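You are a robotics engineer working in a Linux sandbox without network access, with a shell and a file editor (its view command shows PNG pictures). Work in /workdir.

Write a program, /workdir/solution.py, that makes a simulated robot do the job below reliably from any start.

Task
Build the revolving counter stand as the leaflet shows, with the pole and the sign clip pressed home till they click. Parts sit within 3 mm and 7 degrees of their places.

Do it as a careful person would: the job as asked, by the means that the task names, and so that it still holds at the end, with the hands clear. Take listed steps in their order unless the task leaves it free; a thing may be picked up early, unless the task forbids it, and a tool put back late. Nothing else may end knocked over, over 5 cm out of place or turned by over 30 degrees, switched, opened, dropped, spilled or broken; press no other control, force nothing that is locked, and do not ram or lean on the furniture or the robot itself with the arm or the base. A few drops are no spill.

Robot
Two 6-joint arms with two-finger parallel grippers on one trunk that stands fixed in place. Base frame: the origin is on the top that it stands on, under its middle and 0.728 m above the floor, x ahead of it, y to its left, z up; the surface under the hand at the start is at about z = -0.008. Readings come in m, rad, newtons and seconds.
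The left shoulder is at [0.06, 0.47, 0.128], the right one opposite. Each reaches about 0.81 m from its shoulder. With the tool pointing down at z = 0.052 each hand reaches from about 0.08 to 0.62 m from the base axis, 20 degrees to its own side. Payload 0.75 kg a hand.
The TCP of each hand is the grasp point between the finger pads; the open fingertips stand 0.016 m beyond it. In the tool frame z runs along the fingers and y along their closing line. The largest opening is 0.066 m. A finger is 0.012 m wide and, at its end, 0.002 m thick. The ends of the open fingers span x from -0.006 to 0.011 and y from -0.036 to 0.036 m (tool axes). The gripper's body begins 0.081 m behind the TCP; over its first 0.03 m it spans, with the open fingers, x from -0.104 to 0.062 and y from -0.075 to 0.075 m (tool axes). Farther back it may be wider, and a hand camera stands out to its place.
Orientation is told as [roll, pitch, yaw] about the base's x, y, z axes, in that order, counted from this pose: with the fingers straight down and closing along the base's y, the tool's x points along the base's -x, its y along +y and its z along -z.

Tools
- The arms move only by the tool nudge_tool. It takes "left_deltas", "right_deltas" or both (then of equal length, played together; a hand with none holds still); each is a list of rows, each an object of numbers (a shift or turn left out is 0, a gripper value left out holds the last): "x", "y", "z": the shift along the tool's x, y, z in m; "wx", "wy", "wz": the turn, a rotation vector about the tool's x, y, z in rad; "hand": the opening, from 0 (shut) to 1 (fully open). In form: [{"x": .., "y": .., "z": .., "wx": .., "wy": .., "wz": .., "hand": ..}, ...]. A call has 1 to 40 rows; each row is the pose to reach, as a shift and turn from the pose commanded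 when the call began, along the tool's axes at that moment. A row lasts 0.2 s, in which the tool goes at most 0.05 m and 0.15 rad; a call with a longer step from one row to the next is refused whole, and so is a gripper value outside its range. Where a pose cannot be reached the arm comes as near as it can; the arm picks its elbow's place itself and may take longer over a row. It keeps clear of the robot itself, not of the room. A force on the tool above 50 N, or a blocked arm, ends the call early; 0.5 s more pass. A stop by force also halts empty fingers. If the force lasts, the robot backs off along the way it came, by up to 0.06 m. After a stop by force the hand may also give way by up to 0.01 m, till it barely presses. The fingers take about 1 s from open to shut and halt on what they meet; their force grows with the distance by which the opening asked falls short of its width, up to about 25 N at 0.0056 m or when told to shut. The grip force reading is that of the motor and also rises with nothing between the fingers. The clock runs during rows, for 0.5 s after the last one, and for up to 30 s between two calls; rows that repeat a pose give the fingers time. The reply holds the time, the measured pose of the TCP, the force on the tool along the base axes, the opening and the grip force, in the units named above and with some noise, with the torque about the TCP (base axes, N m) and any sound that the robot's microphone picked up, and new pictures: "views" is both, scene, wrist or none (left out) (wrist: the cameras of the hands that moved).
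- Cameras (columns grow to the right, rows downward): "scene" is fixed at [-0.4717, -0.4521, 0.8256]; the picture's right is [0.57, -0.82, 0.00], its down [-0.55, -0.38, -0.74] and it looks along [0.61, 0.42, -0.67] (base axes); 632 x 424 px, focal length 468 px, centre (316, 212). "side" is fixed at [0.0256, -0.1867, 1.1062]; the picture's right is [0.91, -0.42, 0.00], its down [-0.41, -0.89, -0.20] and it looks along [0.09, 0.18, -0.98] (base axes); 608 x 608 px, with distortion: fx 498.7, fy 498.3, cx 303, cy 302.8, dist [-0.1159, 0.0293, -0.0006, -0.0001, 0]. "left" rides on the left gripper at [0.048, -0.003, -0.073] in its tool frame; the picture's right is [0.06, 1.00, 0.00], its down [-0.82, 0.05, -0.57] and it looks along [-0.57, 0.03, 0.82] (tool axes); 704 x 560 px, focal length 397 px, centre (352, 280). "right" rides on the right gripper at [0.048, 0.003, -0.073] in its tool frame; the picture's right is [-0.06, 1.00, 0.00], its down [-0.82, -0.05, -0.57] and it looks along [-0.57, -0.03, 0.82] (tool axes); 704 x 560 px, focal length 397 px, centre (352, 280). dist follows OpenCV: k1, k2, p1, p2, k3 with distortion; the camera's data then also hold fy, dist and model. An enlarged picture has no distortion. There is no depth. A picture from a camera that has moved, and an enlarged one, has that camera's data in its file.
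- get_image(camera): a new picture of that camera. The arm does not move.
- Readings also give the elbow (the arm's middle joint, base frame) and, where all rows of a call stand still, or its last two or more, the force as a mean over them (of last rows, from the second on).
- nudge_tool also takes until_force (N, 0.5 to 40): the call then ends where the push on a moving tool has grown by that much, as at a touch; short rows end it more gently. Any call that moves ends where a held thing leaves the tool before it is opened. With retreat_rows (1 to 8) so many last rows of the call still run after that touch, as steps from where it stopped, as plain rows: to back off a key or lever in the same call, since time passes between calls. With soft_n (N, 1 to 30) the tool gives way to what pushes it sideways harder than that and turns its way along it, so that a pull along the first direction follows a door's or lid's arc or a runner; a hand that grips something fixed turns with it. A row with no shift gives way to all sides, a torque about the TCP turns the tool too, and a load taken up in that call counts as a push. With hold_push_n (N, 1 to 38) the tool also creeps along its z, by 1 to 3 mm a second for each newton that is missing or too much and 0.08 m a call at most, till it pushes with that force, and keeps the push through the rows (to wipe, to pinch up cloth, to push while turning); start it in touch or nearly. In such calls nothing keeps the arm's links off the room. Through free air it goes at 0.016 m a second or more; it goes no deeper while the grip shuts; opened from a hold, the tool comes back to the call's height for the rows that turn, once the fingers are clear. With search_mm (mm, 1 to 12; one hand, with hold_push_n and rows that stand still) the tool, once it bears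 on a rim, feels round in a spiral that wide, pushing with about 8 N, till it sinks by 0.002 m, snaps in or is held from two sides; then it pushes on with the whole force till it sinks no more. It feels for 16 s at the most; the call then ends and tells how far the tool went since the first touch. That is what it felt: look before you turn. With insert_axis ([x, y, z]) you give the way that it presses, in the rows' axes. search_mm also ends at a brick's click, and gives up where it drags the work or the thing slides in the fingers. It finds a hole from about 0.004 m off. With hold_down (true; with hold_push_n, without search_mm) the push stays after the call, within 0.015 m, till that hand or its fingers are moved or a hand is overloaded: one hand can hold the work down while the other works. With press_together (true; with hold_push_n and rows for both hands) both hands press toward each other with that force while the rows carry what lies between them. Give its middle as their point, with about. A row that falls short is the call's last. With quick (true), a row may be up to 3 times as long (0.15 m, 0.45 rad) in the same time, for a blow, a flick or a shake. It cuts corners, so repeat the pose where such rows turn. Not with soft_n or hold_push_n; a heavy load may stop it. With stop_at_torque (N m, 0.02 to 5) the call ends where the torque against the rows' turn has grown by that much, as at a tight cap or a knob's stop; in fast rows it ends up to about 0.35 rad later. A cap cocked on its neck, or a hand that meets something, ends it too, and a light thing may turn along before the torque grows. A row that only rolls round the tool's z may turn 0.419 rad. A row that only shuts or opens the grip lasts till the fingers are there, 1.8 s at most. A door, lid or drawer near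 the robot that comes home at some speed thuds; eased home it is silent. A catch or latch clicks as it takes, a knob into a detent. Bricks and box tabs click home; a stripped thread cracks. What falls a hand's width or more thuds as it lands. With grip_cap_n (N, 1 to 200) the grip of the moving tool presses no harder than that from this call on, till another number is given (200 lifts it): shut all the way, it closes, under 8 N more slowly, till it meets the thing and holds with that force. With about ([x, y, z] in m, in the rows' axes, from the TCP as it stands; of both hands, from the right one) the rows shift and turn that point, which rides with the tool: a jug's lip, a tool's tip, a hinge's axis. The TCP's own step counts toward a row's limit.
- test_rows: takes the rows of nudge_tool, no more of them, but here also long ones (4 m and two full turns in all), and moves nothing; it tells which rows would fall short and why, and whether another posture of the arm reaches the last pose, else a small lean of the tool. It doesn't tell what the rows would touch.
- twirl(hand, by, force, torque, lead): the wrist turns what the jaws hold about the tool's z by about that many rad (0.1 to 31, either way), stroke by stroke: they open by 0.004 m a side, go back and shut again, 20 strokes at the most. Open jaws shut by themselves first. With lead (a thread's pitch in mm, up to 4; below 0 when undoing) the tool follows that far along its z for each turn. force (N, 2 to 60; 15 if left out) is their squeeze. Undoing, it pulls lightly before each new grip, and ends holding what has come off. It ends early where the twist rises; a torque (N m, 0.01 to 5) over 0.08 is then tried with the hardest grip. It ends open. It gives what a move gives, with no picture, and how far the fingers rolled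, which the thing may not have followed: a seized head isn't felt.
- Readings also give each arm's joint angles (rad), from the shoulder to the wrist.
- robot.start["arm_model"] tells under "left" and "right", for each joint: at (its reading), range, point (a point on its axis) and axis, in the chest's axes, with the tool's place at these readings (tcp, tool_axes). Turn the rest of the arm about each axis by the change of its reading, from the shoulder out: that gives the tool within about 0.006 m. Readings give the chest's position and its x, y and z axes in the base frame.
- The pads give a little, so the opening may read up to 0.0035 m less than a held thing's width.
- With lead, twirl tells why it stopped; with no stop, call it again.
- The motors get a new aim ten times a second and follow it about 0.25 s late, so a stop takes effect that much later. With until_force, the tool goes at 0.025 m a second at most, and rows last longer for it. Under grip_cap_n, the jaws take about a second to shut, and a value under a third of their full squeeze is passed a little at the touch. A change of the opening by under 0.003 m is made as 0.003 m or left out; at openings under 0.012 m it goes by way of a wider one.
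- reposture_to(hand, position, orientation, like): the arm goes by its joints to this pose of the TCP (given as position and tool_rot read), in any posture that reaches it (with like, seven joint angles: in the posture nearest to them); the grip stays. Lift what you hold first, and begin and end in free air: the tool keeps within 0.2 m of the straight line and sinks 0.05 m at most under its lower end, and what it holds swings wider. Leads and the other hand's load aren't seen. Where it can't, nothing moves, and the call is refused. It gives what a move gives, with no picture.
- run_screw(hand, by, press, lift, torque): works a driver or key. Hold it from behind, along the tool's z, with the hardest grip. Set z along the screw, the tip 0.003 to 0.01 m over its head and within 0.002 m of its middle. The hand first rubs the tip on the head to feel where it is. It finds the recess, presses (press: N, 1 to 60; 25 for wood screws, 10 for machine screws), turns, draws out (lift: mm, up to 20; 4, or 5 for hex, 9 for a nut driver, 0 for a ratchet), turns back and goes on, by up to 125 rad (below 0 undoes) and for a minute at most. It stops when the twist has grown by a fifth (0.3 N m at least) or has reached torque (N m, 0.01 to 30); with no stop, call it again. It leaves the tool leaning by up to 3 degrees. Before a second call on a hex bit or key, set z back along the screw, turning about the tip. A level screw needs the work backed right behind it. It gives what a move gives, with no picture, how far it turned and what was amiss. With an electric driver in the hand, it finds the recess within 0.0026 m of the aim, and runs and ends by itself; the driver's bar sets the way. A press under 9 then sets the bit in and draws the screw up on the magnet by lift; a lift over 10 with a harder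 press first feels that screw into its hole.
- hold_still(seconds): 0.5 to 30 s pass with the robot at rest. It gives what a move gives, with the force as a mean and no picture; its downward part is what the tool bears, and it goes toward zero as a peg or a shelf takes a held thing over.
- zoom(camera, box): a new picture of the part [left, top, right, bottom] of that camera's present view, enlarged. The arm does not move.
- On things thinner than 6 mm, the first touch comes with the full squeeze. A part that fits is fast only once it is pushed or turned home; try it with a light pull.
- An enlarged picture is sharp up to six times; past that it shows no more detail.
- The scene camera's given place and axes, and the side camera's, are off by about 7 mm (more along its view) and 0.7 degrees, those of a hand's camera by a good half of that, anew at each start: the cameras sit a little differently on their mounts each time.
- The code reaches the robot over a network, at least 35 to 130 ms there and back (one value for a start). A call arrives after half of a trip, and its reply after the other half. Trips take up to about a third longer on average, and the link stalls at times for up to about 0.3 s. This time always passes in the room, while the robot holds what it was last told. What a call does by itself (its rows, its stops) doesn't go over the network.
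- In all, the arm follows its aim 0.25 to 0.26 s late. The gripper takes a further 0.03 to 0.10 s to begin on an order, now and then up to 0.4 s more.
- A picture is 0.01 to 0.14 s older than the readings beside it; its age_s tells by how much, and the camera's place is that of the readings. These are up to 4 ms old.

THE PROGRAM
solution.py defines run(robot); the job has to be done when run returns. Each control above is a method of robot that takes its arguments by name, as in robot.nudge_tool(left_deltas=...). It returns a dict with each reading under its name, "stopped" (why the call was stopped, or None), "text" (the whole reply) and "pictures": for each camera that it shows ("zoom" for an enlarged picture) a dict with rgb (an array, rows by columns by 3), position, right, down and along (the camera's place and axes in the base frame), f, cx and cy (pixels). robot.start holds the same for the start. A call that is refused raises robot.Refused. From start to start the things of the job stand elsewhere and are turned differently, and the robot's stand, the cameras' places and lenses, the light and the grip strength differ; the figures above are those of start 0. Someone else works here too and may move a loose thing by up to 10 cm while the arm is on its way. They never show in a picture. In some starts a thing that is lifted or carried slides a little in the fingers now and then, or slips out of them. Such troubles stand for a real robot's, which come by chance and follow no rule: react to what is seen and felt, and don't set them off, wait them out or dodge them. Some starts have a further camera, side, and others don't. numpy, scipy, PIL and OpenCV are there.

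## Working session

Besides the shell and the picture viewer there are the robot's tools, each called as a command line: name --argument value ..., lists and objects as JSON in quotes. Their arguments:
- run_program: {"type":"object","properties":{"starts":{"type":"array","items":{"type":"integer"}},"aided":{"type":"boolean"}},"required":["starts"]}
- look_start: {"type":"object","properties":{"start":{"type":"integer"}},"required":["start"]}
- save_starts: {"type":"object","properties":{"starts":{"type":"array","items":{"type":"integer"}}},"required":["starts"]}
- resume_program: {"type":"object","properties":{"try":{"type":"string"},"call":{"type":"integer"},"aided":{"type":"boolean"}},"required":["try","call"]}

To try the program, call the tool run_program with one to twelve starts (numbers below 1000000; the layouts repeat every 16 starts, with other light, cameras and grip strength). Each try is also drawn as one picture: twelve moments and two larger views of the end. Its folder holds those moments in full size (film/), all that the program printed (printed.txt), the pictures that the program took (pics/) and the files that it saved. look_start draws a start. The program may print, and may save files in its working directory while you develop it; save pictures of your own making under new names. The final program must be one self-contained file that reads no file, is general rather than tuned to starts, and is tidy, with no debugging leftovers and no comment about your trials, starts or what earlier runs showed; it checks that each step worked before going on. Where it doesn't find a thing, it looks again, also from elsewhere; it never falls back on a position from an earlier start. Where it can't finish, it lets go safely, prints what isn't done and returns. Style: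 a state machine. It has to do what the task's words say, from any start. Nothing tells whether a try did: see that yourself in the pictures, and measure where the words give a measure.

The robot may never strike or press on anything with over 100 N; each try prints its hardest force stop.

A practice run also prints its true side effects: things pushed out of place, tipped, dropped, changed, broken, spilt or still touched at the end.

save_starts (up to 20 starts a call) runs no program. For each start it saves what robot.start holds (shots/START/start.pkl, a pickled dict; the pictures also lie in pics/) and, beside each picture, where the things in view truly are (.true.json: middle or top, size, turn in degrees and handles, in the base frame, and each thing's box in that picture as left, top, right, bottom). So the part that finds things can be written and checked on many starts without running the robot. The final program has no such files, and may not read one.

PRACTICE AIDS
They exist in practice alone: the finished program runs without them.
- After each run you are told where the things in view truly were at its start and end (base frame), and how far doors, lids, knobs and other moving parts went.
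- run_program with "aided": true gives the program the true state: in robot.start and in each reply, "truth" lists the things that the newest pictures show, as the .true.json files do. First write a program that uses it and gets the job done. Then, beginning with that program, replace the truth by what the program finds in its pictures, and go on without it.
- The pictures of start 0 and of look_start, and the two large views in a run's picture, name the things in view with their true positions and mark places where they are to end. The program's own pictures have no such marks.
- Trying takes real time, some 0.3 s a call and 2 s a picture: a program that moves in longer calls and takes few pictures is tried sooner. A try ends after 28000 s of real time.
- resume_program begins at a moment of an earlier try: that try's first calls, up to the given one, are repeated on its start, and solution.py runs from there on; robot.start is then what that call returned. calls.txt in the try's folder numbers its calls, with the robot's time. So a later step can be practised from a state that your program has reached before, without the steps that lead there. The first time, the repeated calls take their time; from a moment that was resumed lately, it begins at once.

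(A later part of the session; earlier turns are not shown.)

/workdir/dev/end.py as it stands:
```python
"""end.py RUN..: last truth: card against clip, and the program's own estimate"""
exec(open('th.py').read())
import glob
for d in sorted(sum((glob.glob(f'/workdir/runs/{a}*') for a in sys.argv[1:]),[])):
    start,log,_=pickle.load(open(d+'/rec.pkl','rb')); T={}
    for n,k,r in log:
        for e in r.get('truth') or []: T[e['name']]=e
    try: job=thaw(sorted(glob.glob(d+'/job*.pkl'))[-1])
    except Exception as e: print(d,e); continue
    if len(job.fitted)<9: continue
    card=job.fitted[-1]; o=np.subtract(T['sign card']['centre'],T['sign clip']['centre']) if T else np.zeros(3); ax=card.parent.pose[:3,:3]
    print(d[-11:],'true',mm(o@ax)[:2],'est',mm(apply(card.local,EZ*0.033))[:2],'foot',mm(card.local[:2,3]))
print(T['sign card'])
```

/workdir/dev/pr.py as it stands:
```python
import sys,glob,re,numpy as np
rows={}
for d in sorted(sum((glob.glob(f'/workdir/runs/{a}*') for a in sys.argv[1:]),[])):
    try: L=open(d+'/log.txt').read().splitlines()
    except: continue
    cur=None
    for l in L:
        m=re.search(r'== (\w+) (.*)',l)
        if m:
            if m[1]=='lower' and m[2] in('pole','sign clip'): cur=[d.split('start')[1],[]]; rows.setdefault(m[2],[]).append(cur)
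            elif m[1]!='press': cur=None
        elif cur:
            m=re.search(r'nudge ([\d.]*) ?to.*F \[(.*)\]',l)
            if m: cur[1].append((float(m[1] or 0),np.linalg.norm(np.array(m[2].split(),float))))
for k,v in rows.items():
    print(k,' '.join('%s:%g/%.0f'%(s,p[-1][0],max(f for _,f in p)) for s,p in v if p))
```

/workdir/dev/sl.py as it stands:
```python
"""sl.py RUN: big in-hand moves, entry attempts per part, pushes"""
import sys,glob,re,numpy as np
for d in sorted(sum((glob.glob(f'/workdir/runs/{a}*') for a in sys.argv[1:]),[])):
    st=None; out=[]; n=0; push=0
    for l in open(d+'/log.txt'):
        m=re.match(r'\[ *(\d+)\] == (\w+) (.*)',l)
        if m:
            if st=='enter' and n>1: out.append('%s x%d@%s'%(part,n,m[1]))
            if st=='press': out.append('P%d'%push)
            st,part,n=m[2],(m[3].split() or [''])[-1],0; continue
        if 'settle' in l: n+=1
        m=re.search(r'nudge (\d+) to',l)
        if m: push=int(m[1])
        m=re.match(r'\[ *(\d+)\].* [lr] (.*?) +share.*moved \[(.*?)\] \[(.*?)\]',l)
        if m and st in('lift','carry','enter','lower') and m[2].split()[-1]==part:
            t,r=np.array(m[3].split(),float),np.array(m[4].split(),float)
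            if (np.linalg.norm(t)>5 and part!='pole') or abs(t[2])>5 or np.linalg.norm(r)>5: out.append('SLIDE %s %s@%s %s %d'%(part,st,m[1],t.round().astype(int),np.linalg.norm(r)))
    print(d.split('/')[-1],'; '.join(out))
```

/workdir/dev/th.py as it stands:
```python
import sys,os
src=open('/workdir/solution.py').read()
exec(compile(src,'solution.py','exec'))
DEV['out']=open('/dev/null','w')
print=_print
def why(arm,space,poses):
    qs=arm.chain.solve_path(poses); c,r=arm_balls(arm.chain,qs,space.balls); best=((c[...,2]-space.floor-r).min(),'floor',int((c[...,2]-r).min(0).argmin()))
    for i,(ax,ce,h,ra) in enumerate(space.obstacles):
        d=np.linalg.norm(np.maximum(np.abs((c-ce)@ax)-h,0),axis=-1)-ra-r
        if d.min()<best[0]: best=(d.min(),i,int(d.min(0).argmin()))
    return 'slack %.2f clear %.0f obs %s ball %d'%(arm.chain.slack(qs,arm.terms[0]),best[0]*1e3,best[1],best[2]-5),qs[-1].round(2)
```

```bash
cd /workdir/dev && sed -n 331,610p src/s70_job.py; cat src/s68_grips.py
```

```text
        """A kind of thing that is not found, if any; after a step's first search only that step's needs count."""
        needed = (FOOT,) + (STEPS[:len(self.fitted) + 1] if self.searches > 1 else STEPS)
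        return next((kind for kind in needed if len(self.scene.of(kind)) < needed.count(kind)), None)

    def find(self):
        """Look the table over again; each further search looks from other places and heeds fainter colours."""
        scene, kind = self.scene, self.missing()
        self.searches += 1
        if self.searches > SEARCHES:
            print(f"The {kind.name} is not to be found.")
            return self.give_up
        arms = scene.arms[::-1] if kind in RIGHT_HANDED else scene.arms
        sway = np.array([0.02, 8, 25, 6]) * (self.searches > 1)
        self.views = [(arm, view + self.random.uniform(-sway, sway))
                      for views in (OVERVIEWS, FURTHER_VIEWS) for arm in arms if not arm.held for view in views]
        return self.scan

    def choose(self):
        scene = self.scene
        if self.unchecked:
            return self.check
        if len(self.fitted) == len(STEPS) or self.setbacks >= PATIENCE:
            return self.finish
        if self.views:
            return self.scan
        if not scene.leaflet:
            scene.place_leaflet()
        if self.missing():
            return self.find
        if self.arm and self.arm.held:
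            self.park(scene.other(self.arm))
            return self.carry
        kind = STEPS[len(self.fitted)]
        self.method, self.base = METHODS[kind], scene.of(METHODS[kind].base)[0]
        self.part = max((thing for thing in scene.of(kind) if thing not in self.fitted),
                        key=lambda each: (each.parent is self.base, each.pose[1, 3]))
        self.arm = scene.arms[kind in RIGHT_HANDED]
        return self.choose_hand

    def choose_hand(self):
        """Choose the grip, with the other hand if the usual one would find it hard."""
        scene, options = self.scene, []
        for arm in (self.arm, scene.other(self.arm)):
            self.park(scene.other(arm))
            options.append((*self.choose_grip(arm, self.grips(arm), self.part.pose), arm))
            easy = options[0][0] < DETOUR
            if self.part.kind is HOOK and self.hooks() and self.part.parent is not self.base:
                if abs(self.hub_turn()) > (30 if easy else 10) * DEG:
                    return self.turn_hub
            if easy:
                break
        cost, grip, arm = cheapest(options)
        if cost == np.inf:
            raise Setback(f"the {self.part.kind.name} is out of reach")
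        self.arm, self.grip = arm, grip
        self.park(scene.other(arm))
        return self.approach

    # the states: fitting one part

    def turn_hub(self):
        """Push a fitted hook round with the shut fingers, till a free pocket faces the arm."""
        scene, arm, hub = self.scene, self.arm, self.base
        space = scene.space(arm, 0.0, self.hooks())
        _, hook, tilt = cheapest([(self.awkwardness(arm, space, self.pushing(hook, tilt)) + 2 * tilt, hook, tilt)
                                  for hook, tilt in product(self.hooks(), np.array([20, 32, 42, 52]) * DEG)])
        self.go(arm, self.pushing(hook, tilt)[0], 0.0)
        scene.look(arm.camera, [hub] + self.hooks())
        angle, path = self.hub_turn(), self.pushing(hook, tilt)
        arm.glide(path[1])
        for stretch in (path[2:-4], path[-4:]):
            arm.follow(arm.reach(stretch, arm.posture))
        hub.local = stepped(hub.local, np.r_[0, 0, 0, EZ * angle])
        hub.loosen(2)
        views = [(arm.camera, arm.camera.picture())]
        turns = [stepped(hub.local, np.r_[0, 0, 0, EZ * turn * DEG]) for turn in (20, -20, 40, -40)]
        if not (scene.sight(views, hub, elsewhere=turns) and scene.sight(views, hook)):
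            raise Setback("the hub has not turned as it should")
        self.pushed = hook
        return self.straighten_hook if len(self.free_pockets()) == 1 else self.choose

    def straighten_hook(self):
        """Press lightly on the pushed hook's rod, so that it does not stay wedged askew in its pocket."""
        arm, start = self.arm, self.arm.pose
        spot = apply(self.pushed.pose, EX * (PUSH_RADIUS - POCKET) * MM * self.scale)
        spot[2] = apply(self.base.pose, EZ * (HUB_HEIGHT + 8) * MM * self.scale)[2]
        tool = shifted(start, spot - apply(start, FINGERTIP))
        arm.glide(shifted(tool, EZ * 0.012))
        arm.glide(tool, 0.003, free=False)
        arm.glide(shifted(tool, EZ * 0.045))
        if not self.scene.look(arm.camera, [self.base, self.pushed]):
            raise Setback("the hub is not where it was")
        return self.choose

    def approach(self):
        self.tried.append(self.grip)
        self.go(self.arm, self.hovering(self.part.pose @ self.grip.pose), self.grip.opening)
        self.look_at_part()
        return self.grasp

    def grasp(self):
        arm, part = self.arm, self.part
        tool = part.pose @ self.grip.pose
        arm.glide(shifted(tool, tool[:3, :3] @ unit(self.method.hover) * 0.018))
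        self.look_at_part()
        tool = part.pose @ self.grip.pose
        arm.glide(tool, 0.007)
        arm.settle(tool, FINGERTIP, ROUGH, 5)
        if np.linalg.norm(arm.miss(tool, FINGERTIP)[:3]) > 0.006 + 0.0005 * self.setbacks:
            raise Setback(f"the hand does not get to the {part.kind.name}")
        arm.fingers(0.0)
        if abs(arm.opening + 0.001 - self.grip.width) > min(0.003, 0.45 * self.grip.width):
            raise Setback(f"the fingers missed the {part.kind.name}")
        if part.parent is self.base:
            self.clear = self.mouth()[2] + 0.02
        else:
            self.clear, self.berth = self.tip()[2] + 0.05, None
            self.origin = Berth(part.parent, part.local, 4 * part.slack, part.slack)
        self.hold()
        self.link.clicked = False
        return self.lift

    def lift(self):
        """Draw the part straight up till it is clear of what it stood in."""
        for _ in range(4):
            rise = self.clear - self.tip()[2]
            if rise < 0.008:
                return self.choose
            self.arm.glide(shifted(self.arm.pose, EZ * rise), 0.008)
            self.mind_part()
        raise Setback(f"the {self.part.kind.name} does not come free")

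    def carry(self):
        arm = self.arm
        cost, berth = self.choose_seat(arm, self.part.local, self.grip.opening)
        if cost > self.detour():
            return self.change_grip
        if cost == np.inf:
            raise Setback(f"the place of the {self.part.kind.name} is out of reach")
        self.berth, self.offset = berth, np.zeros(3)
        self.go(arm, self.aim(self.travel() + 0.028)[0])
        self.clear = self.mouth()[2] + 0.025
        self.mind_part()
        self.stand_by()
        self.watch()
        arm.glide(self.aim(self.travel() + 0.008)[0], 0.007)
        return self.enter

    def change_grip(self):
        cost, self.berth = self.choose_spot()
        if cost == np.inf:
            raise Setback(f"there is no room to set the {self.part.kind.name} down")
        return self.set_down

    def set_down(self):
        self.offset, self.clear = np.zeros(3), self.place()[2, 3] + 0.05
        self.go(self.arm, self.aim(0.04)[0])
        self.sight_part([(self.arm.camera, self.arm.camera.picture())])
        for attempt in range(10):
            self.probe(attempt, 0.035)
            self.descend(-0.012)
            if self.height() < 0.007:
                break
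        return self.release

    def enter(self):
        """Put the part's tip into the mouth; where it meets the rim, look again and try a little aside."""
        arm, mouth = self.arm, self.travel()
        self.link.clicked = False
        for attempt in range(10):
            self.watch()
            self.probe(attempt, mouth + 0.003)
            if self.descend(mouth - min(0.01, 0.5 * mouth)):
                return self.lower
            arm.nudge(*self.aim(mouth + 0.005))
        raise Setback(f"the {self.part.kind.name} does not go in")

    def lower(self):
        while self.height() > 0.025:
            before = self.height()
            self.arm.glide(self.aim(before - 0.014)[0], 0.005, free=False)
            if before - self.height() < 0.007:
                break
        self.descend(-0.003 if self.method.clicks else 0.0012)
        if self.link.clicked and self.method.clicks:
            return self.release
        self.mind_part()
        if self.height() > (0.01 if self.method.clicks else 0.004):
            raise Setback(f"the {self.part.kind.name} is stuck on its way")
        return self.press if self.method.clicks else self.release

    def press(self):
        """Press ever harder till the part clicks."""
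        for push in (8, 14, 20, 26, 32, 38, 44, 50):
            try:
                self.arm.nudge(*self.aim(self.height() - 0.002), push=push, free=False)
            except Setback as stop:
                print("While pressing,", stop)
            if self.link.clicked:
                return self.release
        raise Setback(f"the {self.part.kind.name} does not click")

    def release(self):
        arm, part = self.arm, self.part
        arm.send([arm.motors + arm.lag(arm.motors, np.zeros(6))])
        arm.fingers(self.grip.opening)
        part.attach(*self.berth)
        arm.held, self.unchecked = None, part.parent is self.base
        for node in part.lineage()[1:]:
            node.loosen(0.5)
        arm.glide(self.hovering(arm.pose))
        return self.choose

    def check(self):
        """See that the part sits in its place; a part that is not is gripped anew by the states that follow."""
        scene, part, name = self.scene, self.part, self.part.kind.name
        seat = self.berth.local
        higher = [shifted(seat, EZ * height) for height in np.arange(0.004, self.travel() + 0.003, 0.004)]
        views, self.unchecked = self.close_ups(), False
        self.sight_stand(views)
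        seen = scene.sight(views, part, elsewhere=higher)
        if not (self.method.clicks and self.link.clicked):
            part.lost = not seen
            if not seen:
                raise Setback(f"the {name} is not seen in its place")
            if self.method.clicks:
                raise Setback(f"the {name} has not clicked")
            if np.abs(gap(part.local, seat)[:3]).max() > 0.0017 + 0.0003 * self.setbacks:
                raise Setback(f"the {name} does not sit right")
        self.fitted.append(part)
        self.tried, self.setbacks, self.searches = [], 0, 0
        return self.choose

    # the states: setbacks and the end

    def recover(self):
        """Find out what has become of the part, and get the hand clear."""
        scene, arm, part = self.scene, self.arm, self.part
        if not self.grip or self.views:
            return self.choose if self.views or scene.paper else self.rise
        if arm.held:
            if self.method.clicks and self.link.clicked:
                return self.release
            arm.fingers(0.0)
            if self.holding():
                part.loosen(2)
                self.clear = max(self.clear, self.tip()[2] + 0.01)
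                return self.put_back if self.setbacks == PATIENCE // 2 else self.lift
            if self.berth and np.linalg.norm((self.tip() - self.mouth())[:2]) < 0.012:
                return self.release
            where, arm.held = part.pose[:3, 3], None
            part.attach(*self.origin)
            part.lost = np.linalg.norm((part.pose[:3, 3] - where)[:2]) > 0.03
        if scene.space(arm, arm.opening).clearance(arm.posture) < 0.012 or arm.pose[2, 3] < 0.05:
            arm.fingers(max(arm.opening, self.grip.opening))
            arm.glide(self.hovering(arm.pose))
        return self.choose

    def put_back(self):
        """Take the held part back to where it came from."""
        self.arm.glide(shifted(self.arm.pose, EZ * max(self.clear - self.tip()[2], 0)))
        self.park(self.scene.other(self.arm))
        self.berth = self.origin
        return self.set_down

    def give_up(self):
        self.setbacks = max(self.setbacks, PATIENCE)
        return self.put_back if self.arm and self.arm.held else self.finish

    def finish(self):
        for arm in self.scene.arms:
            self.park(arm)


def run(robot):
    Job(robot).run()


# ---------------------------------------------------------------- how each part is held and where it goes

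FINGERTIP = np.array([3.4, 0, 16]) * MM

Grip = namedtuple("Grip", "pose pivot width opening cost")


class Hold(namedtuple("Hold", "point bite width gap azimuth tilts cost", defaults=(0,))):
    """A family of grips; lengths in millimetres at nominal size, angles in degrees.

    point, bite: the point of the part that is gripped, and how far the fingertips reach past it
    width, gap: the width that is gripped, and the room that the open fingers leave on each side
    azimuth, tilts: the fingers' lean in the part's frame, best tilt first
    """


class Method:
    """How a part is handled; lengths in millimetres at nominal size, angles in degrees.

    holds: the ways to grip it
    hover: where the hand first looks at the part from, as a shift in the tool's axes
    base, seat: the kind that takes the part, and the part's place on it
    tip, travel: the point that goes in first, and its way from the mouth to the seat
    shift, turn: how exactly the part has to be lined up over the mouth, in its own axes
    probe: the steps in which the mouth is felt for
    play: how far the part may lie from its seat once it is let go, as a shift and a turn
    """

    def __init__(self, holds, base, seat, travel, shift, turn, probe, play, hover=(0, 0, -45), tip=(0, 0, 0),
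                 clicks=False):
        self.hover, self.seat, self.tip, self.probe = np.array([hover, seat, tip, (*probe, 0)]) * MM
        self.holds, self.base, self.travel, self.clicks = holds, base, travel * MM, clicks
        self.shift, self.turn, self.play = np.array(shift), np.array(turn), spread(*play)

    def grips(self, scale):
        """Each grip, up to the part's symmetry, with the tool's pose in the part's frame."""
        for hold in self.holds:
            pivot, width = FINGERTIP - EZ * hold.bite * MM, hold.width * MM * scale
            for rank, tilt in enumerate(hold.tilts):
                axes = tool_axes(hold.azimuth * DEG, tilt * DEG)
                yield Grip(frame(axes, np.array(hold.point) * MM * scale - axes @ pivot), pivot, width,
                           min(width + 2 * hold.gap * MM, FULL_OPENING), hold.cost + 0.5 * rank)


METHODS = {
    POLE: Method([Hold((0, 0, SHOULDER + 11), bite=6, width=14, gap=20, azimuth=0, tilts=(3, 10, 18, 26))],
                 base=FOOT, seat=(0, 0, BOSS_TOP - SPIGOT), travel=SPIGOT, hover=(45, 0, -35), clicks=True,
                 shift=(0.7, 0.7, 2), turn=(0.8, 0.8, 10), probe=(1.8, 1.8), play=((0.3, 0.3, 0.7), (0.3, 0.3, 0))),
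    RING: Method([Hold((0, 0, 8), bite=4.5, width=32, gap=9, azimuth=0, tilts=(22, 12, 32, 2, 40, -10, -22))],
                 base=POLE, seat=(0, 0, SHOULDER), travel=POLE_TOP - SHOULDER,
                 shift=(0.8, 0.8, 2), turn=(1, 1, 10), probe=(1.5, 1.5), play=((0.3, 0.3, 1), (0.7, 0.7, 0))),
    HUB: Method([Hold((-21.5, 0, 16), bite=6, width=20.8, gap=8, azimuth=0, tilts=(22, 30, 14, 38)),
                 Hold((-25.5, 0, 19.5), bite=6, width=20.8, gap=8, azimuth=0, tilts=(6, -4, -14, -22), cost=3),
                 Hold((-21.5, 0, 16), bite=6, width=20.8, gap=8, azimuth=180, tilts=(-38, -44, -50), cost=8),
                 Hold((-21.5, 0, 10), bite=6, width=20.8, gap=8, azimuth=180, tilts=(-132, -126, -138), cost=20)],
                base=POLE, seat=(0, 0, SHOULDER + RING_HEIGHT), travel=POLE_TOP - SHOULDER - RING_HEIGHT,
                hover=(0, 0, -50),
                shift=(0.8, 0.8, 2), turn=(0.7, 0.7, 5), probe=(1.5, 1.5), play=((0.3, 0.3, 1), (0.7, 0.7, 3))),
    HOOK: Method([Hold((0.5, 0, 10), bite=5, width=18, gap=7, azimuth=180, tilts=(32, 40, 48, 24, 55, 17, 10))],
                 base=HUB, seat=(POCKET, 0, HUB_HEIGHT), travel=TANG, tip=(0, 0, -TANG),
                 shift=(0.5, 0.5, 1.2), turn=(1, 1, 1.2), probe=(0.8, 0.8), play=((0.3, 0.3, 1), (1.5, 1.5, 1))),
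    CLIP: Method([Hold((0, 0, 31), bite=5, width=11, gap=9, azimuth=0, tilts=(40, 48, 32, 55, 24, 60, 12, 0, -15)),
                  Hold((0, 0, 29), bite=5, width=44, gap=9, azimuth=90, tilts=(25, 40, 10, 52, -10), cost=8)],
                 base=POLE, seat=(0, 0, POLE_TOP - CLIP_BORE), travel=CLIP_BORE, clicks=True,
                 shift=(0.8, 0.8, 2), turn=(0.8, 0.8, 2), probe=(1.6, 1.6), play=((0.3, 0.3, 1), (0.7, 0.7, 2))),
    CARD: Method([Hold((-40, 0, 35), bite=8, width=2.5, gap=12, azimuth=0, tilts=(55, 48, 62, 40, 30))],
                 base=CLIP, seat=(0, 0, SLOT_FLOOR), travel=CLIP_TOP - SLOT_FLOOR,
                 shift=(0.6, 0.35, 1.2), turn=(1, 1, 0.6), probe=(0, 0.7), play=((2, 0.3, 1), (2, 0.7, 0.7))),
}
RIGHT_HANDED = (HOOK, CLIP, CARD)


def symmetries(kind):
    period = kind.period or 15 * DEG
    return np.arange(0, 2 * np.pi - 0.01, period)
```

run_program --starts '[124,125,126,127,128,129,130,131,132,133,134,135]' --aided true

```text
start 124: the program ran to its end; ended at 481 s after 366 calls; force stops 1, the hardest at 50 N; side effects: none; picture: runs/038_start124/film.png
truly, at the start (base frame, m): cast stand foot middle [0.19, 0.072, 0.023], turned -85.0 degrees; bearing ring middle [-0.014, 0.174, 0.004], turned -95.0 degrees; hook hub middle [0.152, 0.247, 0.011], turned -105.0 degrees; display hook middle [0.06, -0.14, 0.023], turned -6.0 degrees; display hook middle [0.056, -0.187, 0.023], turned -6.0 degrees; display hook middle [0.051, -0.234, 0.023], turned -6.0 degrees; display hook middle [0.046, -0.28, 0.023], turned -6.0 degrees; sign card middle [0.209, -0.266, 0.035], turned -96.0 degrees; stand pole middle [0.268, 0.241, 0.126], turned -96.0 degrees; sign clip middle [0.186, -0.143, 0.016], turned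 -86.0 degrees; leaflet middle [0.462, -0.238, 0.121], turned -105.0 degrees
truly, at the end (base frame, m): cast stand foot middle [0.19, 0.072, 0.023], turned -85.0 degrees; bearing ring middle [0.19, 0.072, 0.188], turned -138.0 degrees; hook hub middle [0.19, 0.072, 0.207], turned -107.0 degrees; display hook middle [0.13, 0.09, 0.219], turned 163.0 degrees; display hook middle [0.208, 0.131, 0.219], turned 73.0 degrees; display hook middle [0.249, 0.054, 0.219], turned -17.0 degrees; display hook middle [0.172, 0.013, 0.22], turned -107.0 degrees; sign card middle [0.19, 0.071, 0.3], turned -106.0 degrees; stand pole middle [0.19, 0.072, 0.138], turned -119.0 degrees; sign clip middle [0.19, 0.072, 0.263], turned -106.0 degrees; leaflet middle [0.462, -0.238, 0.121], turned -105.0 degrees
[102] Setback: the hub is not where it was
[327] While pressing, the right arm was stopped in row 4 (right hand): the force on the tool passed its limit at 50 N (the reading
[366] The stand is built.

start 125: the program ran to its end; ended at 447 s after 339 calls; force stops 0; side effects: none; picture: runs/038_start125/film.png
truly, at the start (base frame, m): cast stand foot middle [0.191, 0.046, 0.022], turned -85.0 degrees; bearing ring middle [0.215, 0.267, 0.004], turned -109.0 degrees; hook hub middle [0.039, 0.311, 0.01], turned -95.0 degrees; display hook middle [0.077, -0.172, 0.022], turned -6.0 degrees; display hook middle [0.072, -0.216, 0.022], turned -6.0 degrees; display hook middle [0.068, -0.26, 0.022], turned -6.0 degrees; display hook middle [0.063, -0.305, 0.022], turned -6.0 degrees; sign card middle [0.228, -0.294, 0.034], turned -96.0 degrees; stand pole middle [0.287, 0.212, 0.119], turned -96.0 degrees; sign clip middle [0.221, -0.104, 0.016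], turned -81.0 degrees; leaflet middle [0.443, -0.221, 0.131], turned -98.0 degrees
truly, at the end (base frame, m): cast stand foot middle [0.191, 0.046, 0.022], turned -85.0 degrees; bearing ring middle [0.191, 0.046, 0.178], turned 163.0 degrees; hook hub middle [0.191, 0.046, 0.195], turned 70.0 degrees; display hook middle [0.136, 0.066, 0.207], turned 160.0 degrees; display hook middle [0.21, 0.101, 0.207], turned 70.0 degrees; display hook middle [0.246, 0.027, 0.207], turned -20.0 degrees; display hook middle [0.172, -0.009, 0.207], turned -109.0 degrees; sign card middle [0.192, 0.046, 0.283], turned 71.0 degrees; stand pole middle [0.191, 0.046, 0.131], turned -127.0 degrees; sign clip middle [0.191, 0.046, 0.249], turned -109.0 degrees; leaflet middle [0.443, -0.221, 0.131], turned -98.0 degrees
[339] The stand is built.

start 126: the program ran to its end; ended at 478 s after 368 calls; force stops 1, the hardest at 50 N; side effects: none; picture: runs/038_start126/film.png
truly, at the start (base frame, m): cast stand foot middle [0.158, 0.094, 0.016], turned -96.0 degrees; bearing ring middle [0.161, 0.233, -0.003], turned -77.0 degrees; hook hub middle [0.019, 0.337, 0.004], turned -83.0 degrees; display hook middle [0.06, -0.149, 0.016], turned -3.0 degrees; display hook middle [0.057, -0.196, 0.016], turned -3.0 degrees; display hook middle [0.055, -0.243, 0.016], turned -3.0 degrees; display hook middle [0.052, -0.291, 0.016], turned -3.0 degrees; sign card middle [0.21, -0.268, 0.028], turned -93.0 degrees; stand pole middle [0.249, 0.241, 0.119], turned -93.0 degrees; sign clip middle [0.187, -0.126, 0.009], turned -61.0 degrees; leaflet middle [0.434, -0.28, 0.131], turned -77.0 degrees; carton of carded spares middle [0.545, 0.515, 0.06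], turned -97.0 degrees
truly, at the end (base frame, m): cast stand foot middle [0.158, 0.094, 0.016], turned -96.0 degrees; bearing ring middle [0.158, 0.094, 0.183], turned 139.0 degrees; hook hub middle [0.158, 0.094, 0.201], turned -14.0 degrees; display hook middle [0.097, 0.109, 0.214], turned 166.0 degrees; display hook middle [0.172, 0.155, 0.214], turned 76.0 degrees; display hook middle [0.219, 0.08, 0.214], turned -14.0 degrees; display hook middle [0.143, 0.034, 0.214], turned -103.0 degrees; sign card middle [0.158, 0.095, 0.295], turned -104.0 degrees; stand pole middle [0.158, 0.094, 0.132], turned -121.0 degrees; sign clip middle [0.158, 0.094, 0.258], turned -103.0 degrees; leaflet middle [0.434, -0.28, 0.131], turned -77.0 degrees
[324] While pressing, the right arm was stopped in row 4 (right hand): the force on the tool passed its limit at 50 N (the reading
[368] The stand is built.

start 127: the program ran to its end; ended at 478 s after 367 calls; force stops 0; side effects: none; picture: runs/038_start127/film.png
truly, at the start (base frame, m): cast stand foot middle [0.17, 0.07, 0.021], turned -76.0 degrees; bearing ring middle [0.003, 0.133, 0.001], turned -78.0 degrees; hook hub middle [0.107, 0.218, 0.009], turned -83.0 degrees; display hook middle [0.08, -0.157, 0.022], turned 4.0 degrees; display hook middle [0.084, -0.206, 0.022], turned 4.0 degrees; display hook middle [0.087, -0.256, 0.022], turned 4.0 degrees; display hook middle [0.091, -0.306, 0.022], turned 4.0 degrees; sign card middle [0.243, -0.26, 0.035], turned -86.0 degrees; stand pole middle [0.217, 0.249, 0.131], turned -86.0 degrees; sign clip middle [0.205, -0.094, 0.014], turned -119.0 degrees; leaflet middle [0.396, -0.258, 0.121], turned -89.0 degrees
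truly, at the end (base frame, m): cast stand foot middle [0.17, 0.07, 0.021], turned -76.0 degrees; bearing ring middle [0.17, 0.069, 0.197], turned -133.0 degrees; hook hub middle [0.169, 0.069, 0.217], turned 166.0 degrees; display hook middle [0.106, 0.086, 0.23], turned 166.0 degrees; display hook middle [0.185, 0.133, 0.23], turned 76.0 degrees; display hook middle [0.233, 0.053, 0.23], turned -14.0 degrees; display hook middle [0.153, 0.006, 0.23], turned -104.0 degrees; sign card middle [0.169, 0.07, 0.316], turned -105.0 degrees; stand pole middle [0.17, 0.07, 0.144], turned -107.0 degrees; sign clip middle [0.17, 0.07, 0.277], turned -105.0 degrees; leaflet middle [0.396, -0.258, 0.121], turned -89.0 degrees
[367] The stand is built.

start 128: the program ran to its end; ended at 470 s after 361 calls; force stops 0; side effects: none; picture: runs/038_start128/film.png
truly, at the start (base frame, m): cast stand foot middle [0.186, 0.063, 0.016], turned -113.0 degrees; bearing ring middle [0.041, 0.188, -0.002], turned -108.0 degrees; hook hub middle [0.092, 0.336, 0.005], turned -42.0 degrees; display hook middle [0.087, -0.149, 0.016], turned -1.0 degrees; display hook middle [0.086, -0.194, 0.016], turned -1.0 degrees; display hook middle [0.085, -0.24, 0.016], turned -1.0 degrees; display hook middle [0.084, -0.285, 0.016], turned -1.0 degrees; sign card middle [0.244, -0.26, 0.028], turned -91.0 degrees; stand pole middle [0.266, 0.249, 0.115], turned -91.0 degrees; sign clip middle [0.164, -0.162, 0.01], turned -83.0 degrees; leaflet middle [0.423, -0.351, 0.134], turned -101.0 degrees; carton of carded spares middle [0.553, 0.533, 0.042], turned -95.0 degrees
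truly, at the end (base frame, m): cast stand foot middle [0.186, 0.063, 0.016], turned -113.0 degrees; bearing ring middle [0.185, 0.063, 0.175], turned -169.0 degrees; hook hub middle [0.185, 0.063, 0.193], turned 72.0 degrees; display hook middle [0.129, 0.081, 0.204], turned 162.0 degrees; display hook middle [0.204, 0.119, 0.204], turned 72.0 degrees; display hook middle [0.242, 0.044, 0.204], turned -18.0 degrees; display hook middle [0.167, 0.006, 0.204], turned -108.0 degrees; sign card middle [0.186, 0.064, 0.282], turned -109.0 degrees; stand pole middle [0.186, 0.063, 0.127], turned -119.0 degrees; sign clip middle [0.186, 0.063, 0.247], turned -109.0 degrees; leaflet middle [0.423, -0.351, 0.134], turned -101.0 degrees
[361] The stand is built.

start 129: the program ran to its end; ended at 487 s after 381 calls; force stops 0; side effects: none; picture: runs/038_start129/film.png
truly, at the start (base frame, m): cast stand foot middle [0.156, 0.086, 0.016], turned -98.0 degrees; bearing ring middle [-0.004, 0.162, -0.003], turned -74.0 degrees; hook hub middle [0.026, 0.296, 0.004], turned -36.0 degrees; display hook middle [0.088, -0.159, 0.016], turned 7.0 degrees; display hook middle [0.093, -0.205, 0.016], turned 7.0 degrees; display hook middle [0.099, -0.252, 0.016], turned 7.0 degrees; display hook middle [0.105, -0.299, 0.016], turned 7.0 degrees; sign card middle [0.257, -0.25, 0.029], turned -83.0 degrees; stand pole middle [0.208, 0.258, 0.119], turned -83.0 degrees; sign clip middle [0.117, -0.089, 0.01], turned -99.0 degrees; leaflet middle [0.452, -0.208, 0.125], turned -92.0 degrees; carton of carded spares middle [0.451, 0.58, 0.04], turned -87.0 degrees
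truly, at the end (base frame, m): cast stand foot middle [0.156, 0.086, 0.016], turned -98.0 degrees; bearing ring middle [0.157, 0.086, 0.181], turned -139.0 degrees; hook hub middle [0.157, 0.086, 0.2], turned -19.0 degrees; display hook middle [0.098, 0.106, 0.212], turned 161.0 degrees; display hook middle [0.177, 0.144, 0.212], turned 71.0 degrees; display hook middle [0.215, 0.066, 0.212], turned -19.0 degrees; display hook middle [0.137, 0.027, 0.212], turned -109.0 degrees; sign card middle [0.154, 0.085, 0.293], turned -109.0 degrees; stand pole middle [0.156, 0.086, 0.131], turned -107.0 degrees; sign clip middle [0.156, 0.086, 0.256], turned -109.0 degrees; leaflet middle [0.452, -0.208, 0.125], turned -92.0 degrees
[381] The stand is built.

start 130: the program ran to its end; ended at 471 s after 373 calls; force stops 1, the hardest at 50 N; side effects: none; picture: runs/038_start130/film.png
truly, at the start (base frame, m): cast stand foot middle [0.179, 0.067, 0.018], turned -81.0 degrees; bearing ring middle [0.135, 0.202, -0.001], turned -100.0 degrees; hook hub middle [0.074, 0.293, 0.006], turned -48.0 degrees; display hook middle [0.096, -0.158, 0.019], turned 0.0 degrees; display hook middle [0.096, -0.208, 0.019], turned 0.0 degrees; display hook middle [0.096, -0.257, 0.019], turned 0.0 degrees; display hook middle [0.097, -0.307, 0.019], turned 0.0 degrees; sign card middle [0.251, -0.272, 0.032], turned -90.0 degrees; stand pole middle [0.262, 0.238, 0.127], turned -90.0 degrees; sign clip middle [0.239, -0.094, 0.012], turned -110.0 degrees; leaflet middle [0.41, -0.336, 0.136], turned -84.0 degrees; carton of carded spares middle [0.541, 0.529, 0.04], turned -94.0 degrees
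truly, at the end (base frame, m): cast stand foot middle [0.179, 0.067, 0.018], turned -81.0 degrees; bearing ring middle [0.179, 0.068, 0.193], turned -169.0 degrees; hook hub middle [0.179, 0.068, 0.213], turned 73.0 degrees; display hook middle [0.117, 0.087, 0.226], turned 163.0 degrees; display hook middle [0.199, 0.13, 0.226], turned 73.0 degrees; display hook middle [0.242, 0.048, 0.226], turned -17.0 degrees; display hook middle [0.16, 0.005, 0.226], turned -107.0 degrees; sign card middle [0.177, 0.067, 0.311], turned -108.0 degrees; stand pole middle [0.179, 0.067, 0.14], turned -119.0 degrees; sign clip middle [0.179, 0.067, 0.272], turned -108.0 degrees; leaflet middle [0.41, -0.336, 0.136], turned -84.0 degrees
[329] While pressing, the right arm was stopped in row 4 (right hand): the force on the tool passed its limit at 50 N (the reading
[373] The stand is built.

start 131: the program ran to its end; ended at 506 s after 368 calls; force stops 0; side effects: none; picture: runs/038_start131/film.png
truly, at the start (base frame, m): cast stand foot middle [0.132, 0.137, 0.015], turned -94.0 degrees; bearing ring middle [0.036, 0.291, -0.004], turned -119.0 degrees; hook hub middle [0.161, 0.297, 0.003], turned -42.0 degrees; display hook middle [0.076, -0.095, 0.016], turned -1.0 degrees; display hook middle [0.076, -0.143, 0.016], turned -1.0 degrees; display hook middle [0.075, -0.191, 0.016], turned -1.0 degrees; display hook middle [0.075, -0.239, 0.016], turned -1.0 degrees; sign card middle [0.232, -0.209, 0.028], turned -91.0 degrees; stand pole middle [0.248, 0.301, 0.121], turned -91.0 degrees; sign clip middle [0.169, -0.058, 0.009], turned -108.0 degrees; leaflet middle [0.426, -0.243, 0.123], turned -108.0 degrees; carton of carded spares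 middle [0.53, 0.589, 0.056], turned -95.0 degrees
truly, at the end (base frame, m): cast stand foot middle [0.132, 0.136, 0.015], turned -95.0 degrees; bearing ring middle [0.132, 0.137, 0.185], turned 108.0 degrees; hook hub middle [0.132, 0.137, 0.204], turned 76.0 degrees; display hook middle [0.07, 0.152, 0.216], turned 166.0 degrees; display hook middle [0.147, 0.199, 0.216], turned 76.0 degrees; display hook middle [0.194, 0.122, 0.216], turned -14.0 degrees; display hook middle [0.117, 0.075, 0.216], turned -104.0 degrees; sign card middle [0.131, 0.137, 0.299], turned -105.0 degrees; stand pole middle [0.132, 0.136, 0.134], turned -120.0 degrees; sign clip middle [0.132, 0.136, 0.262], turned -105.0 degrees; leaflet middle [0.426, -0.243, 0.123], turned -108.0 degrees
[328] Setback: the right arm was short of its aim
[331] Setback: the right arm was short of its aim
[334] Setback: the right arm was short of its aim
[337] Setback: the right arm was short of its aim
[368] The stand is built.

start 132: the program ran to its end; ended at 464 s after 362 calls; force stops 1, the hardest at 50 N; side effects: none; picture: runs/038_start132/film.png
truly, at the start (base frame, m): cast stand foot middle [0.178, 0.032, 0.022], turned -105.0 degrees; bearing ring middle [0.042, 0.231, 0.002], turned -91.0 degrees; hook hub middle [0.141, 0.338, 0.01], turned -32.0 degrees; display hook middle [0.083, -0.161, 0.023], turned 2.0 degrees; display hook middle [0.085, -0.211, 0.023], turned 2.0 degrees; display hook middle [0.087, -0.261, 0.023], turned 2.0 degrees; display hook middle [0.089, -0.311, 0.023], turned 2.0 degrees; sign card middle [0.242, -0.269, 0.036], turned -88.0 degrees; stand pole middle [0.232, 0.241, 0.131], turned -88.0 degrees; sign clip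 middle [0.167, -0.138, 0.015], turned -101.0 degrees; leaflet middle [0.458, -0.222, 0.122], turned -75.0 degrees; carton of carded spares middle [0.5, 0.542, 0.045], turned -92.0 degrees
truly, at the end (base frame, m): cast stand foot middle [0.178, 0.032, 0.022], turned -105.0 degrees; bearing ring middle [0.178, 0.032, 0.198], turned 135.0 degrees; hook hub middle [0.178, 0.032, 0.217], turned 74.0 degrees; display hook middle [0.114, 0.049, 0.23], turned 164.0 degrees; display hook middle [0.194, 0.095, 0.231], turned 76.0 degrees; display hook middle [0.241, 0.015, 0.23], turned -16.0 degrees; display hook middle [0.16, -0.031, 0.232], turned -105.0 degrees; sign card middle [0.177, 0.033, 0.316], turned -105.0 degrees; stand pole middle [0.178, 0.032, 0.145], turned -100.0 degrees; sign clip middle [0.178, 0.032, 0.277], turned -105.0 degrees; leaflet middle [0.458, -0.222, 0.122], turned -75.0 degrees
[323] While pressing, the right arm was stopped in row 5 (right hand): the force on the tool passed its limit at 50 N (the reading
[362] The stand is built.

start 133: the program ran to its end; ended at 492 s after 373 calls; force stops 0; side effects: none; picture: runs/038_start133/film.png
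truly, at the start (base frame, m): cast stand foot middle [0.193, 0.031, 0.02], turned -128.0 degrees; bearing ring middle [0.123, 0.24, 0.002], turned -73.0 degrees; hook hub middle [0.1, 0.316, 0.009], turned -51.0 degrees; display hook middle [0.077, -0.158, 0.02], turned -5.0 degrees; display hook middle [0.073, -0.202, 0.02], turned -5.0 degrees; display hook middle [0.069, -0.247, 0.02], turned -5.0 degrees; display hook middle [0.065, -0.292, 0.02], turned -5.0 degrees; sign card middle [0.226, -0.279, 0.032], turned -95.0 degrees; stand pole middle [0.283, 0.228, 0.118], turned -95.0 degrees; sign clip middle [0.184, -0.127, 0.014], turned -79.0 degrees; leaflet middle [0.43, -0.136, 0.135], turned -98.0 degrees; carton of carded spares middle [0.587, 0.493, 0.103], turned 157.0 degrees
truly, at the end (base frame, m): cast stand foot middle [0.193, 0.031, 0.02], turned -128.0 degrees; bearing ring middle [0.193, 0.031, 0.178], turned -140.0 degrees; hook hub middle [0.193, 0.031, 0.196], turned 70.0 degrees; display hook middle [0.137, 0.051, 0.208], turned 160.0 degrees; display hook middle [0.213, 0.087, 0.208], turned 70.0 degrees; display hook middle [0.249, 0.011, 0.208], turned -20.0 degrees; display hook middle [0.173, -0.025, 0.208], turned -110.0 degrees; sign card middle [0.195, 0.032, 0.285], turned -110.0 degrees; stand pole middle [0.193, 0.031, 0.13], turned -124.0 degrees; sign clip middle [0.193, 0.031, 0.25], turned -110.0 degrees; leaflet middle [0.43, -0.136, 0.135], turned -98.0 degrees
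[373] The stand is built.

start 134: the program ran to its end; ended at 513 s after 367 calls; force stops 0; side effects: none; picture: runs/038_start134/film.png
truly, at the start (base frame, m): cast stand foot middle [0.162, 0.101, 0.025], turned -84.0 degrees; bearing ring middle [0.013, 0.176, 0.005], turned -63.0 degrees; hook hub middle [0.199, 0.38, 0.013], turned -41.0 degrees; display hook middle [0.088, -0.142, 0.026], turned 4.0 degrees; display hook middle [0.092, -0.192, 0.026], turned 4.0 degrees; display hook middle [0.096, -0.243, 0.026], turned 4.0 degrees; display hook middle [0.099, -0.293, 0.026], turned 4.0 degrees; sign card middle [0.25, -0.246, 0.039], turned -86.0 degrees; stand pole middle [0.224, 0.264, 0.136], turned -86.0 degrees; sign clip middle [0.187, -0.076, 0.018], turned -83.0 degrees; carton of carded spares middle [0.481, 0.574, 0.105], turned -3.0 degrees; leaflet middle [0.44, -0.165, 0.132], turned -92.0 degrees
truly, at the end (base frame, m): cast stand foot middle [0.162, 0.101, 0.025], turned -84.0 degrees; bearing ring middle [0.161, 0.101, 0.203], turned -103.0 degrees; hook hub middle [0.161, 0.101, 0.223], turned -104.0 degrees; display hook middle [0.097, 0.117, 0.236], turned 166.0 degrees; display hook middle [0.178, 0.166, 0.236], turned 76.0 degrees; display hook middle [0.226, 0.086, 0.236], turned -14.0 degrees; display hook middle [0.145, 0.037, 0.236], turned -104.0 degrees; sign card middle [0.161, 0.102, 0.323], turned -103.0 degrees; stand pole middle [0.162, 0.101, 0.149], turned -103.0 degrees; sign clip middle [0.162, 0.101, 0.284], turned -103.0 degrees; leaflet middle [0.44, -0.165, 0.132], turned -92.0 degrees
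[367] The stand is built.

start 135: the program ran to its end; ended at 459 s after 359 calls; force stops 0; side effects: none; picture: runs/038_start135/film.png
truly, at the start (base frame, m): cast stand foot middle [0.185, 0.078, 0.016], turned -101.0 degrees; bearing ring middle [-0.024, 0.156, -0.003], turned -61.0 degrees; hook hub middle [0.116, 0.281, 0.004], turned -68.0 degrees; display hook middle [0.061, -0.156, 0.016], turned -4.0 degrees; display hook middle [0.058, -0.202, 0.016], turned -4.0 degrees; display hook middle [0.055, -0.247, 0.016], turned -4.0 degrees; display hook middle [0.052, -0.293, 0.016], turned -4.0 degrees; sign card middle [0.212, -0.275, 0.028], turned -94.0 degrees; stand pole middle [0.257, 0.233, 0.116], turned -94.0 degrees; sign clip middle [0.334, -0.038, 0.009], turned -104.0 degrees; leaflet middle [0.409, -0.305, 0.118], turned -76.0 degrees; carton of carded spares middle [0.556, 0.504, 0.058], turned -98.0 degrees
truly, at the end (base frame, m): cast stand foot middle [0.185, 0.078, 0.016], turned -101.0 degrees; bearing ring middle [0.185, 0.079, 0.176], turned -168.0 degrees; hook hub middle [0.185, 0.079, 0.194], turned 73.0 degrees; display hook middle [0.128, 0.096, 0.206], turned 163.0 degrees; display hook middle [0.203, 0.136, 0.207], turned 73.0 degrees; display hook middle [0.243, 0.061, 0.206], turned -17.0 degrees; display hook middle [0.167, 0.022, 0.207], turned -107.0 degrees; sign card middle [0.185, 0.079, 0.285], turned -107.0 degrees; stand pole middle [0.185, 0.078, 0.128], turned -123.0 degrees; sign clip middle [0.185, 0.078, 0.249], turned -107.0 degrees; leaflet middle [0.409, -0.305, 0.118], turned -76.0 degrees
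[359] The stand is built.
```

```bash
cd /workdir/dev && python3 end.py 038; python3 pr.py 038; python3 sl.py 038 | tail -40
```

```text
38_start124 true [-1.1 -0.1] est [-1.5 -0.4] foot [-1.5 -0.2]
38_start125 true [ 0.5 -0.7] est [ 0.4 -1.6] foot [0.2 0.1]
38_start126 true [0.9 0.4] est [1.2 0.8] foot [ 1.3 -0.2]
38_start127 true [-0.2  1. ] est [0.1 0.7] foot [ 0.1 -0.1]
38_start128 true [0.8 0.4] est [0.7 0. ] foot [ 0.7 -0.1]
38_start129 true [-1.8  2. ] est [-1.6  1.5] foot [-1.5 -0.2]
38_start130 true [-0.5  2.1] est [-0.   1.9] foot [-0.1 -0.1]
38_start131 true [0.8 1.2] est [0.4 1.4] foot [ 0.4 -0.1]
38_start132 true [0.7 1.5] est [0.3 1.2] foot [ 0.3 -0.1]
38_start133 true [ 1.6 -1.3] est [ 1.7 -1.9] foot [1.6 0.3]
38_start134 true [0.8 1.1] est [0.4 0.7] foot [0.4 0. ]
38_start135 true [0.8 0.5] est [ 0.1 -0. ] foot [0.2 0.2]
{'name': 'sign card', 'centre': [0.185, 0.079, 0.285], 'size': [0.105, 0.002, 0.063], 'yaw': -107.0, 'tilt': 0, 'foot_top_z': [0.254, 0.316]}
pole 124:5/22 125:8/21 126:26/24 127:20/21 128:5/25 129:8/20 130:5/20 131:5/21 132:20/27 133:8/25 134:5/19 135:20/20
sign clip 124:20/22 125:8/20 126:20/26 127:20/19 128:20/24 129:8/15 130:20/19 131:20/20 132:26/18 133:20/24 134:8/20 135:5/22
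038_start124 P20
038_start125 P8; P8
038_start126 P26; SLIDE hub lift@114 [2 0 2] 5; P20
038_start127 P20; P20
038_start128 P20
038_start129 pole x2@59; P8; P8
038_start130 P20; SLIDE card carry@350 [ 3 -3  5] 6
038_start131 P20; SLIDE card lift@340 [4 0 4] 1; SLIDE card enter@348 [ 8  0 -7] 8; SLIDE card enter@348 [-5 -4 -4] 4
038_start132 P20; P26
038_start133 P8; P20; card x2@363
038_start134 P8; SLIDE card carry@336 [-19   0  -9] 13; SLIDE card carry@336 [-13  -7  -8] 1; SLIDE card enter@351 [23  0 10] 12; SLIDE card enter@351 [11  2 11] 1; card x2@357
038_start135 P20
```

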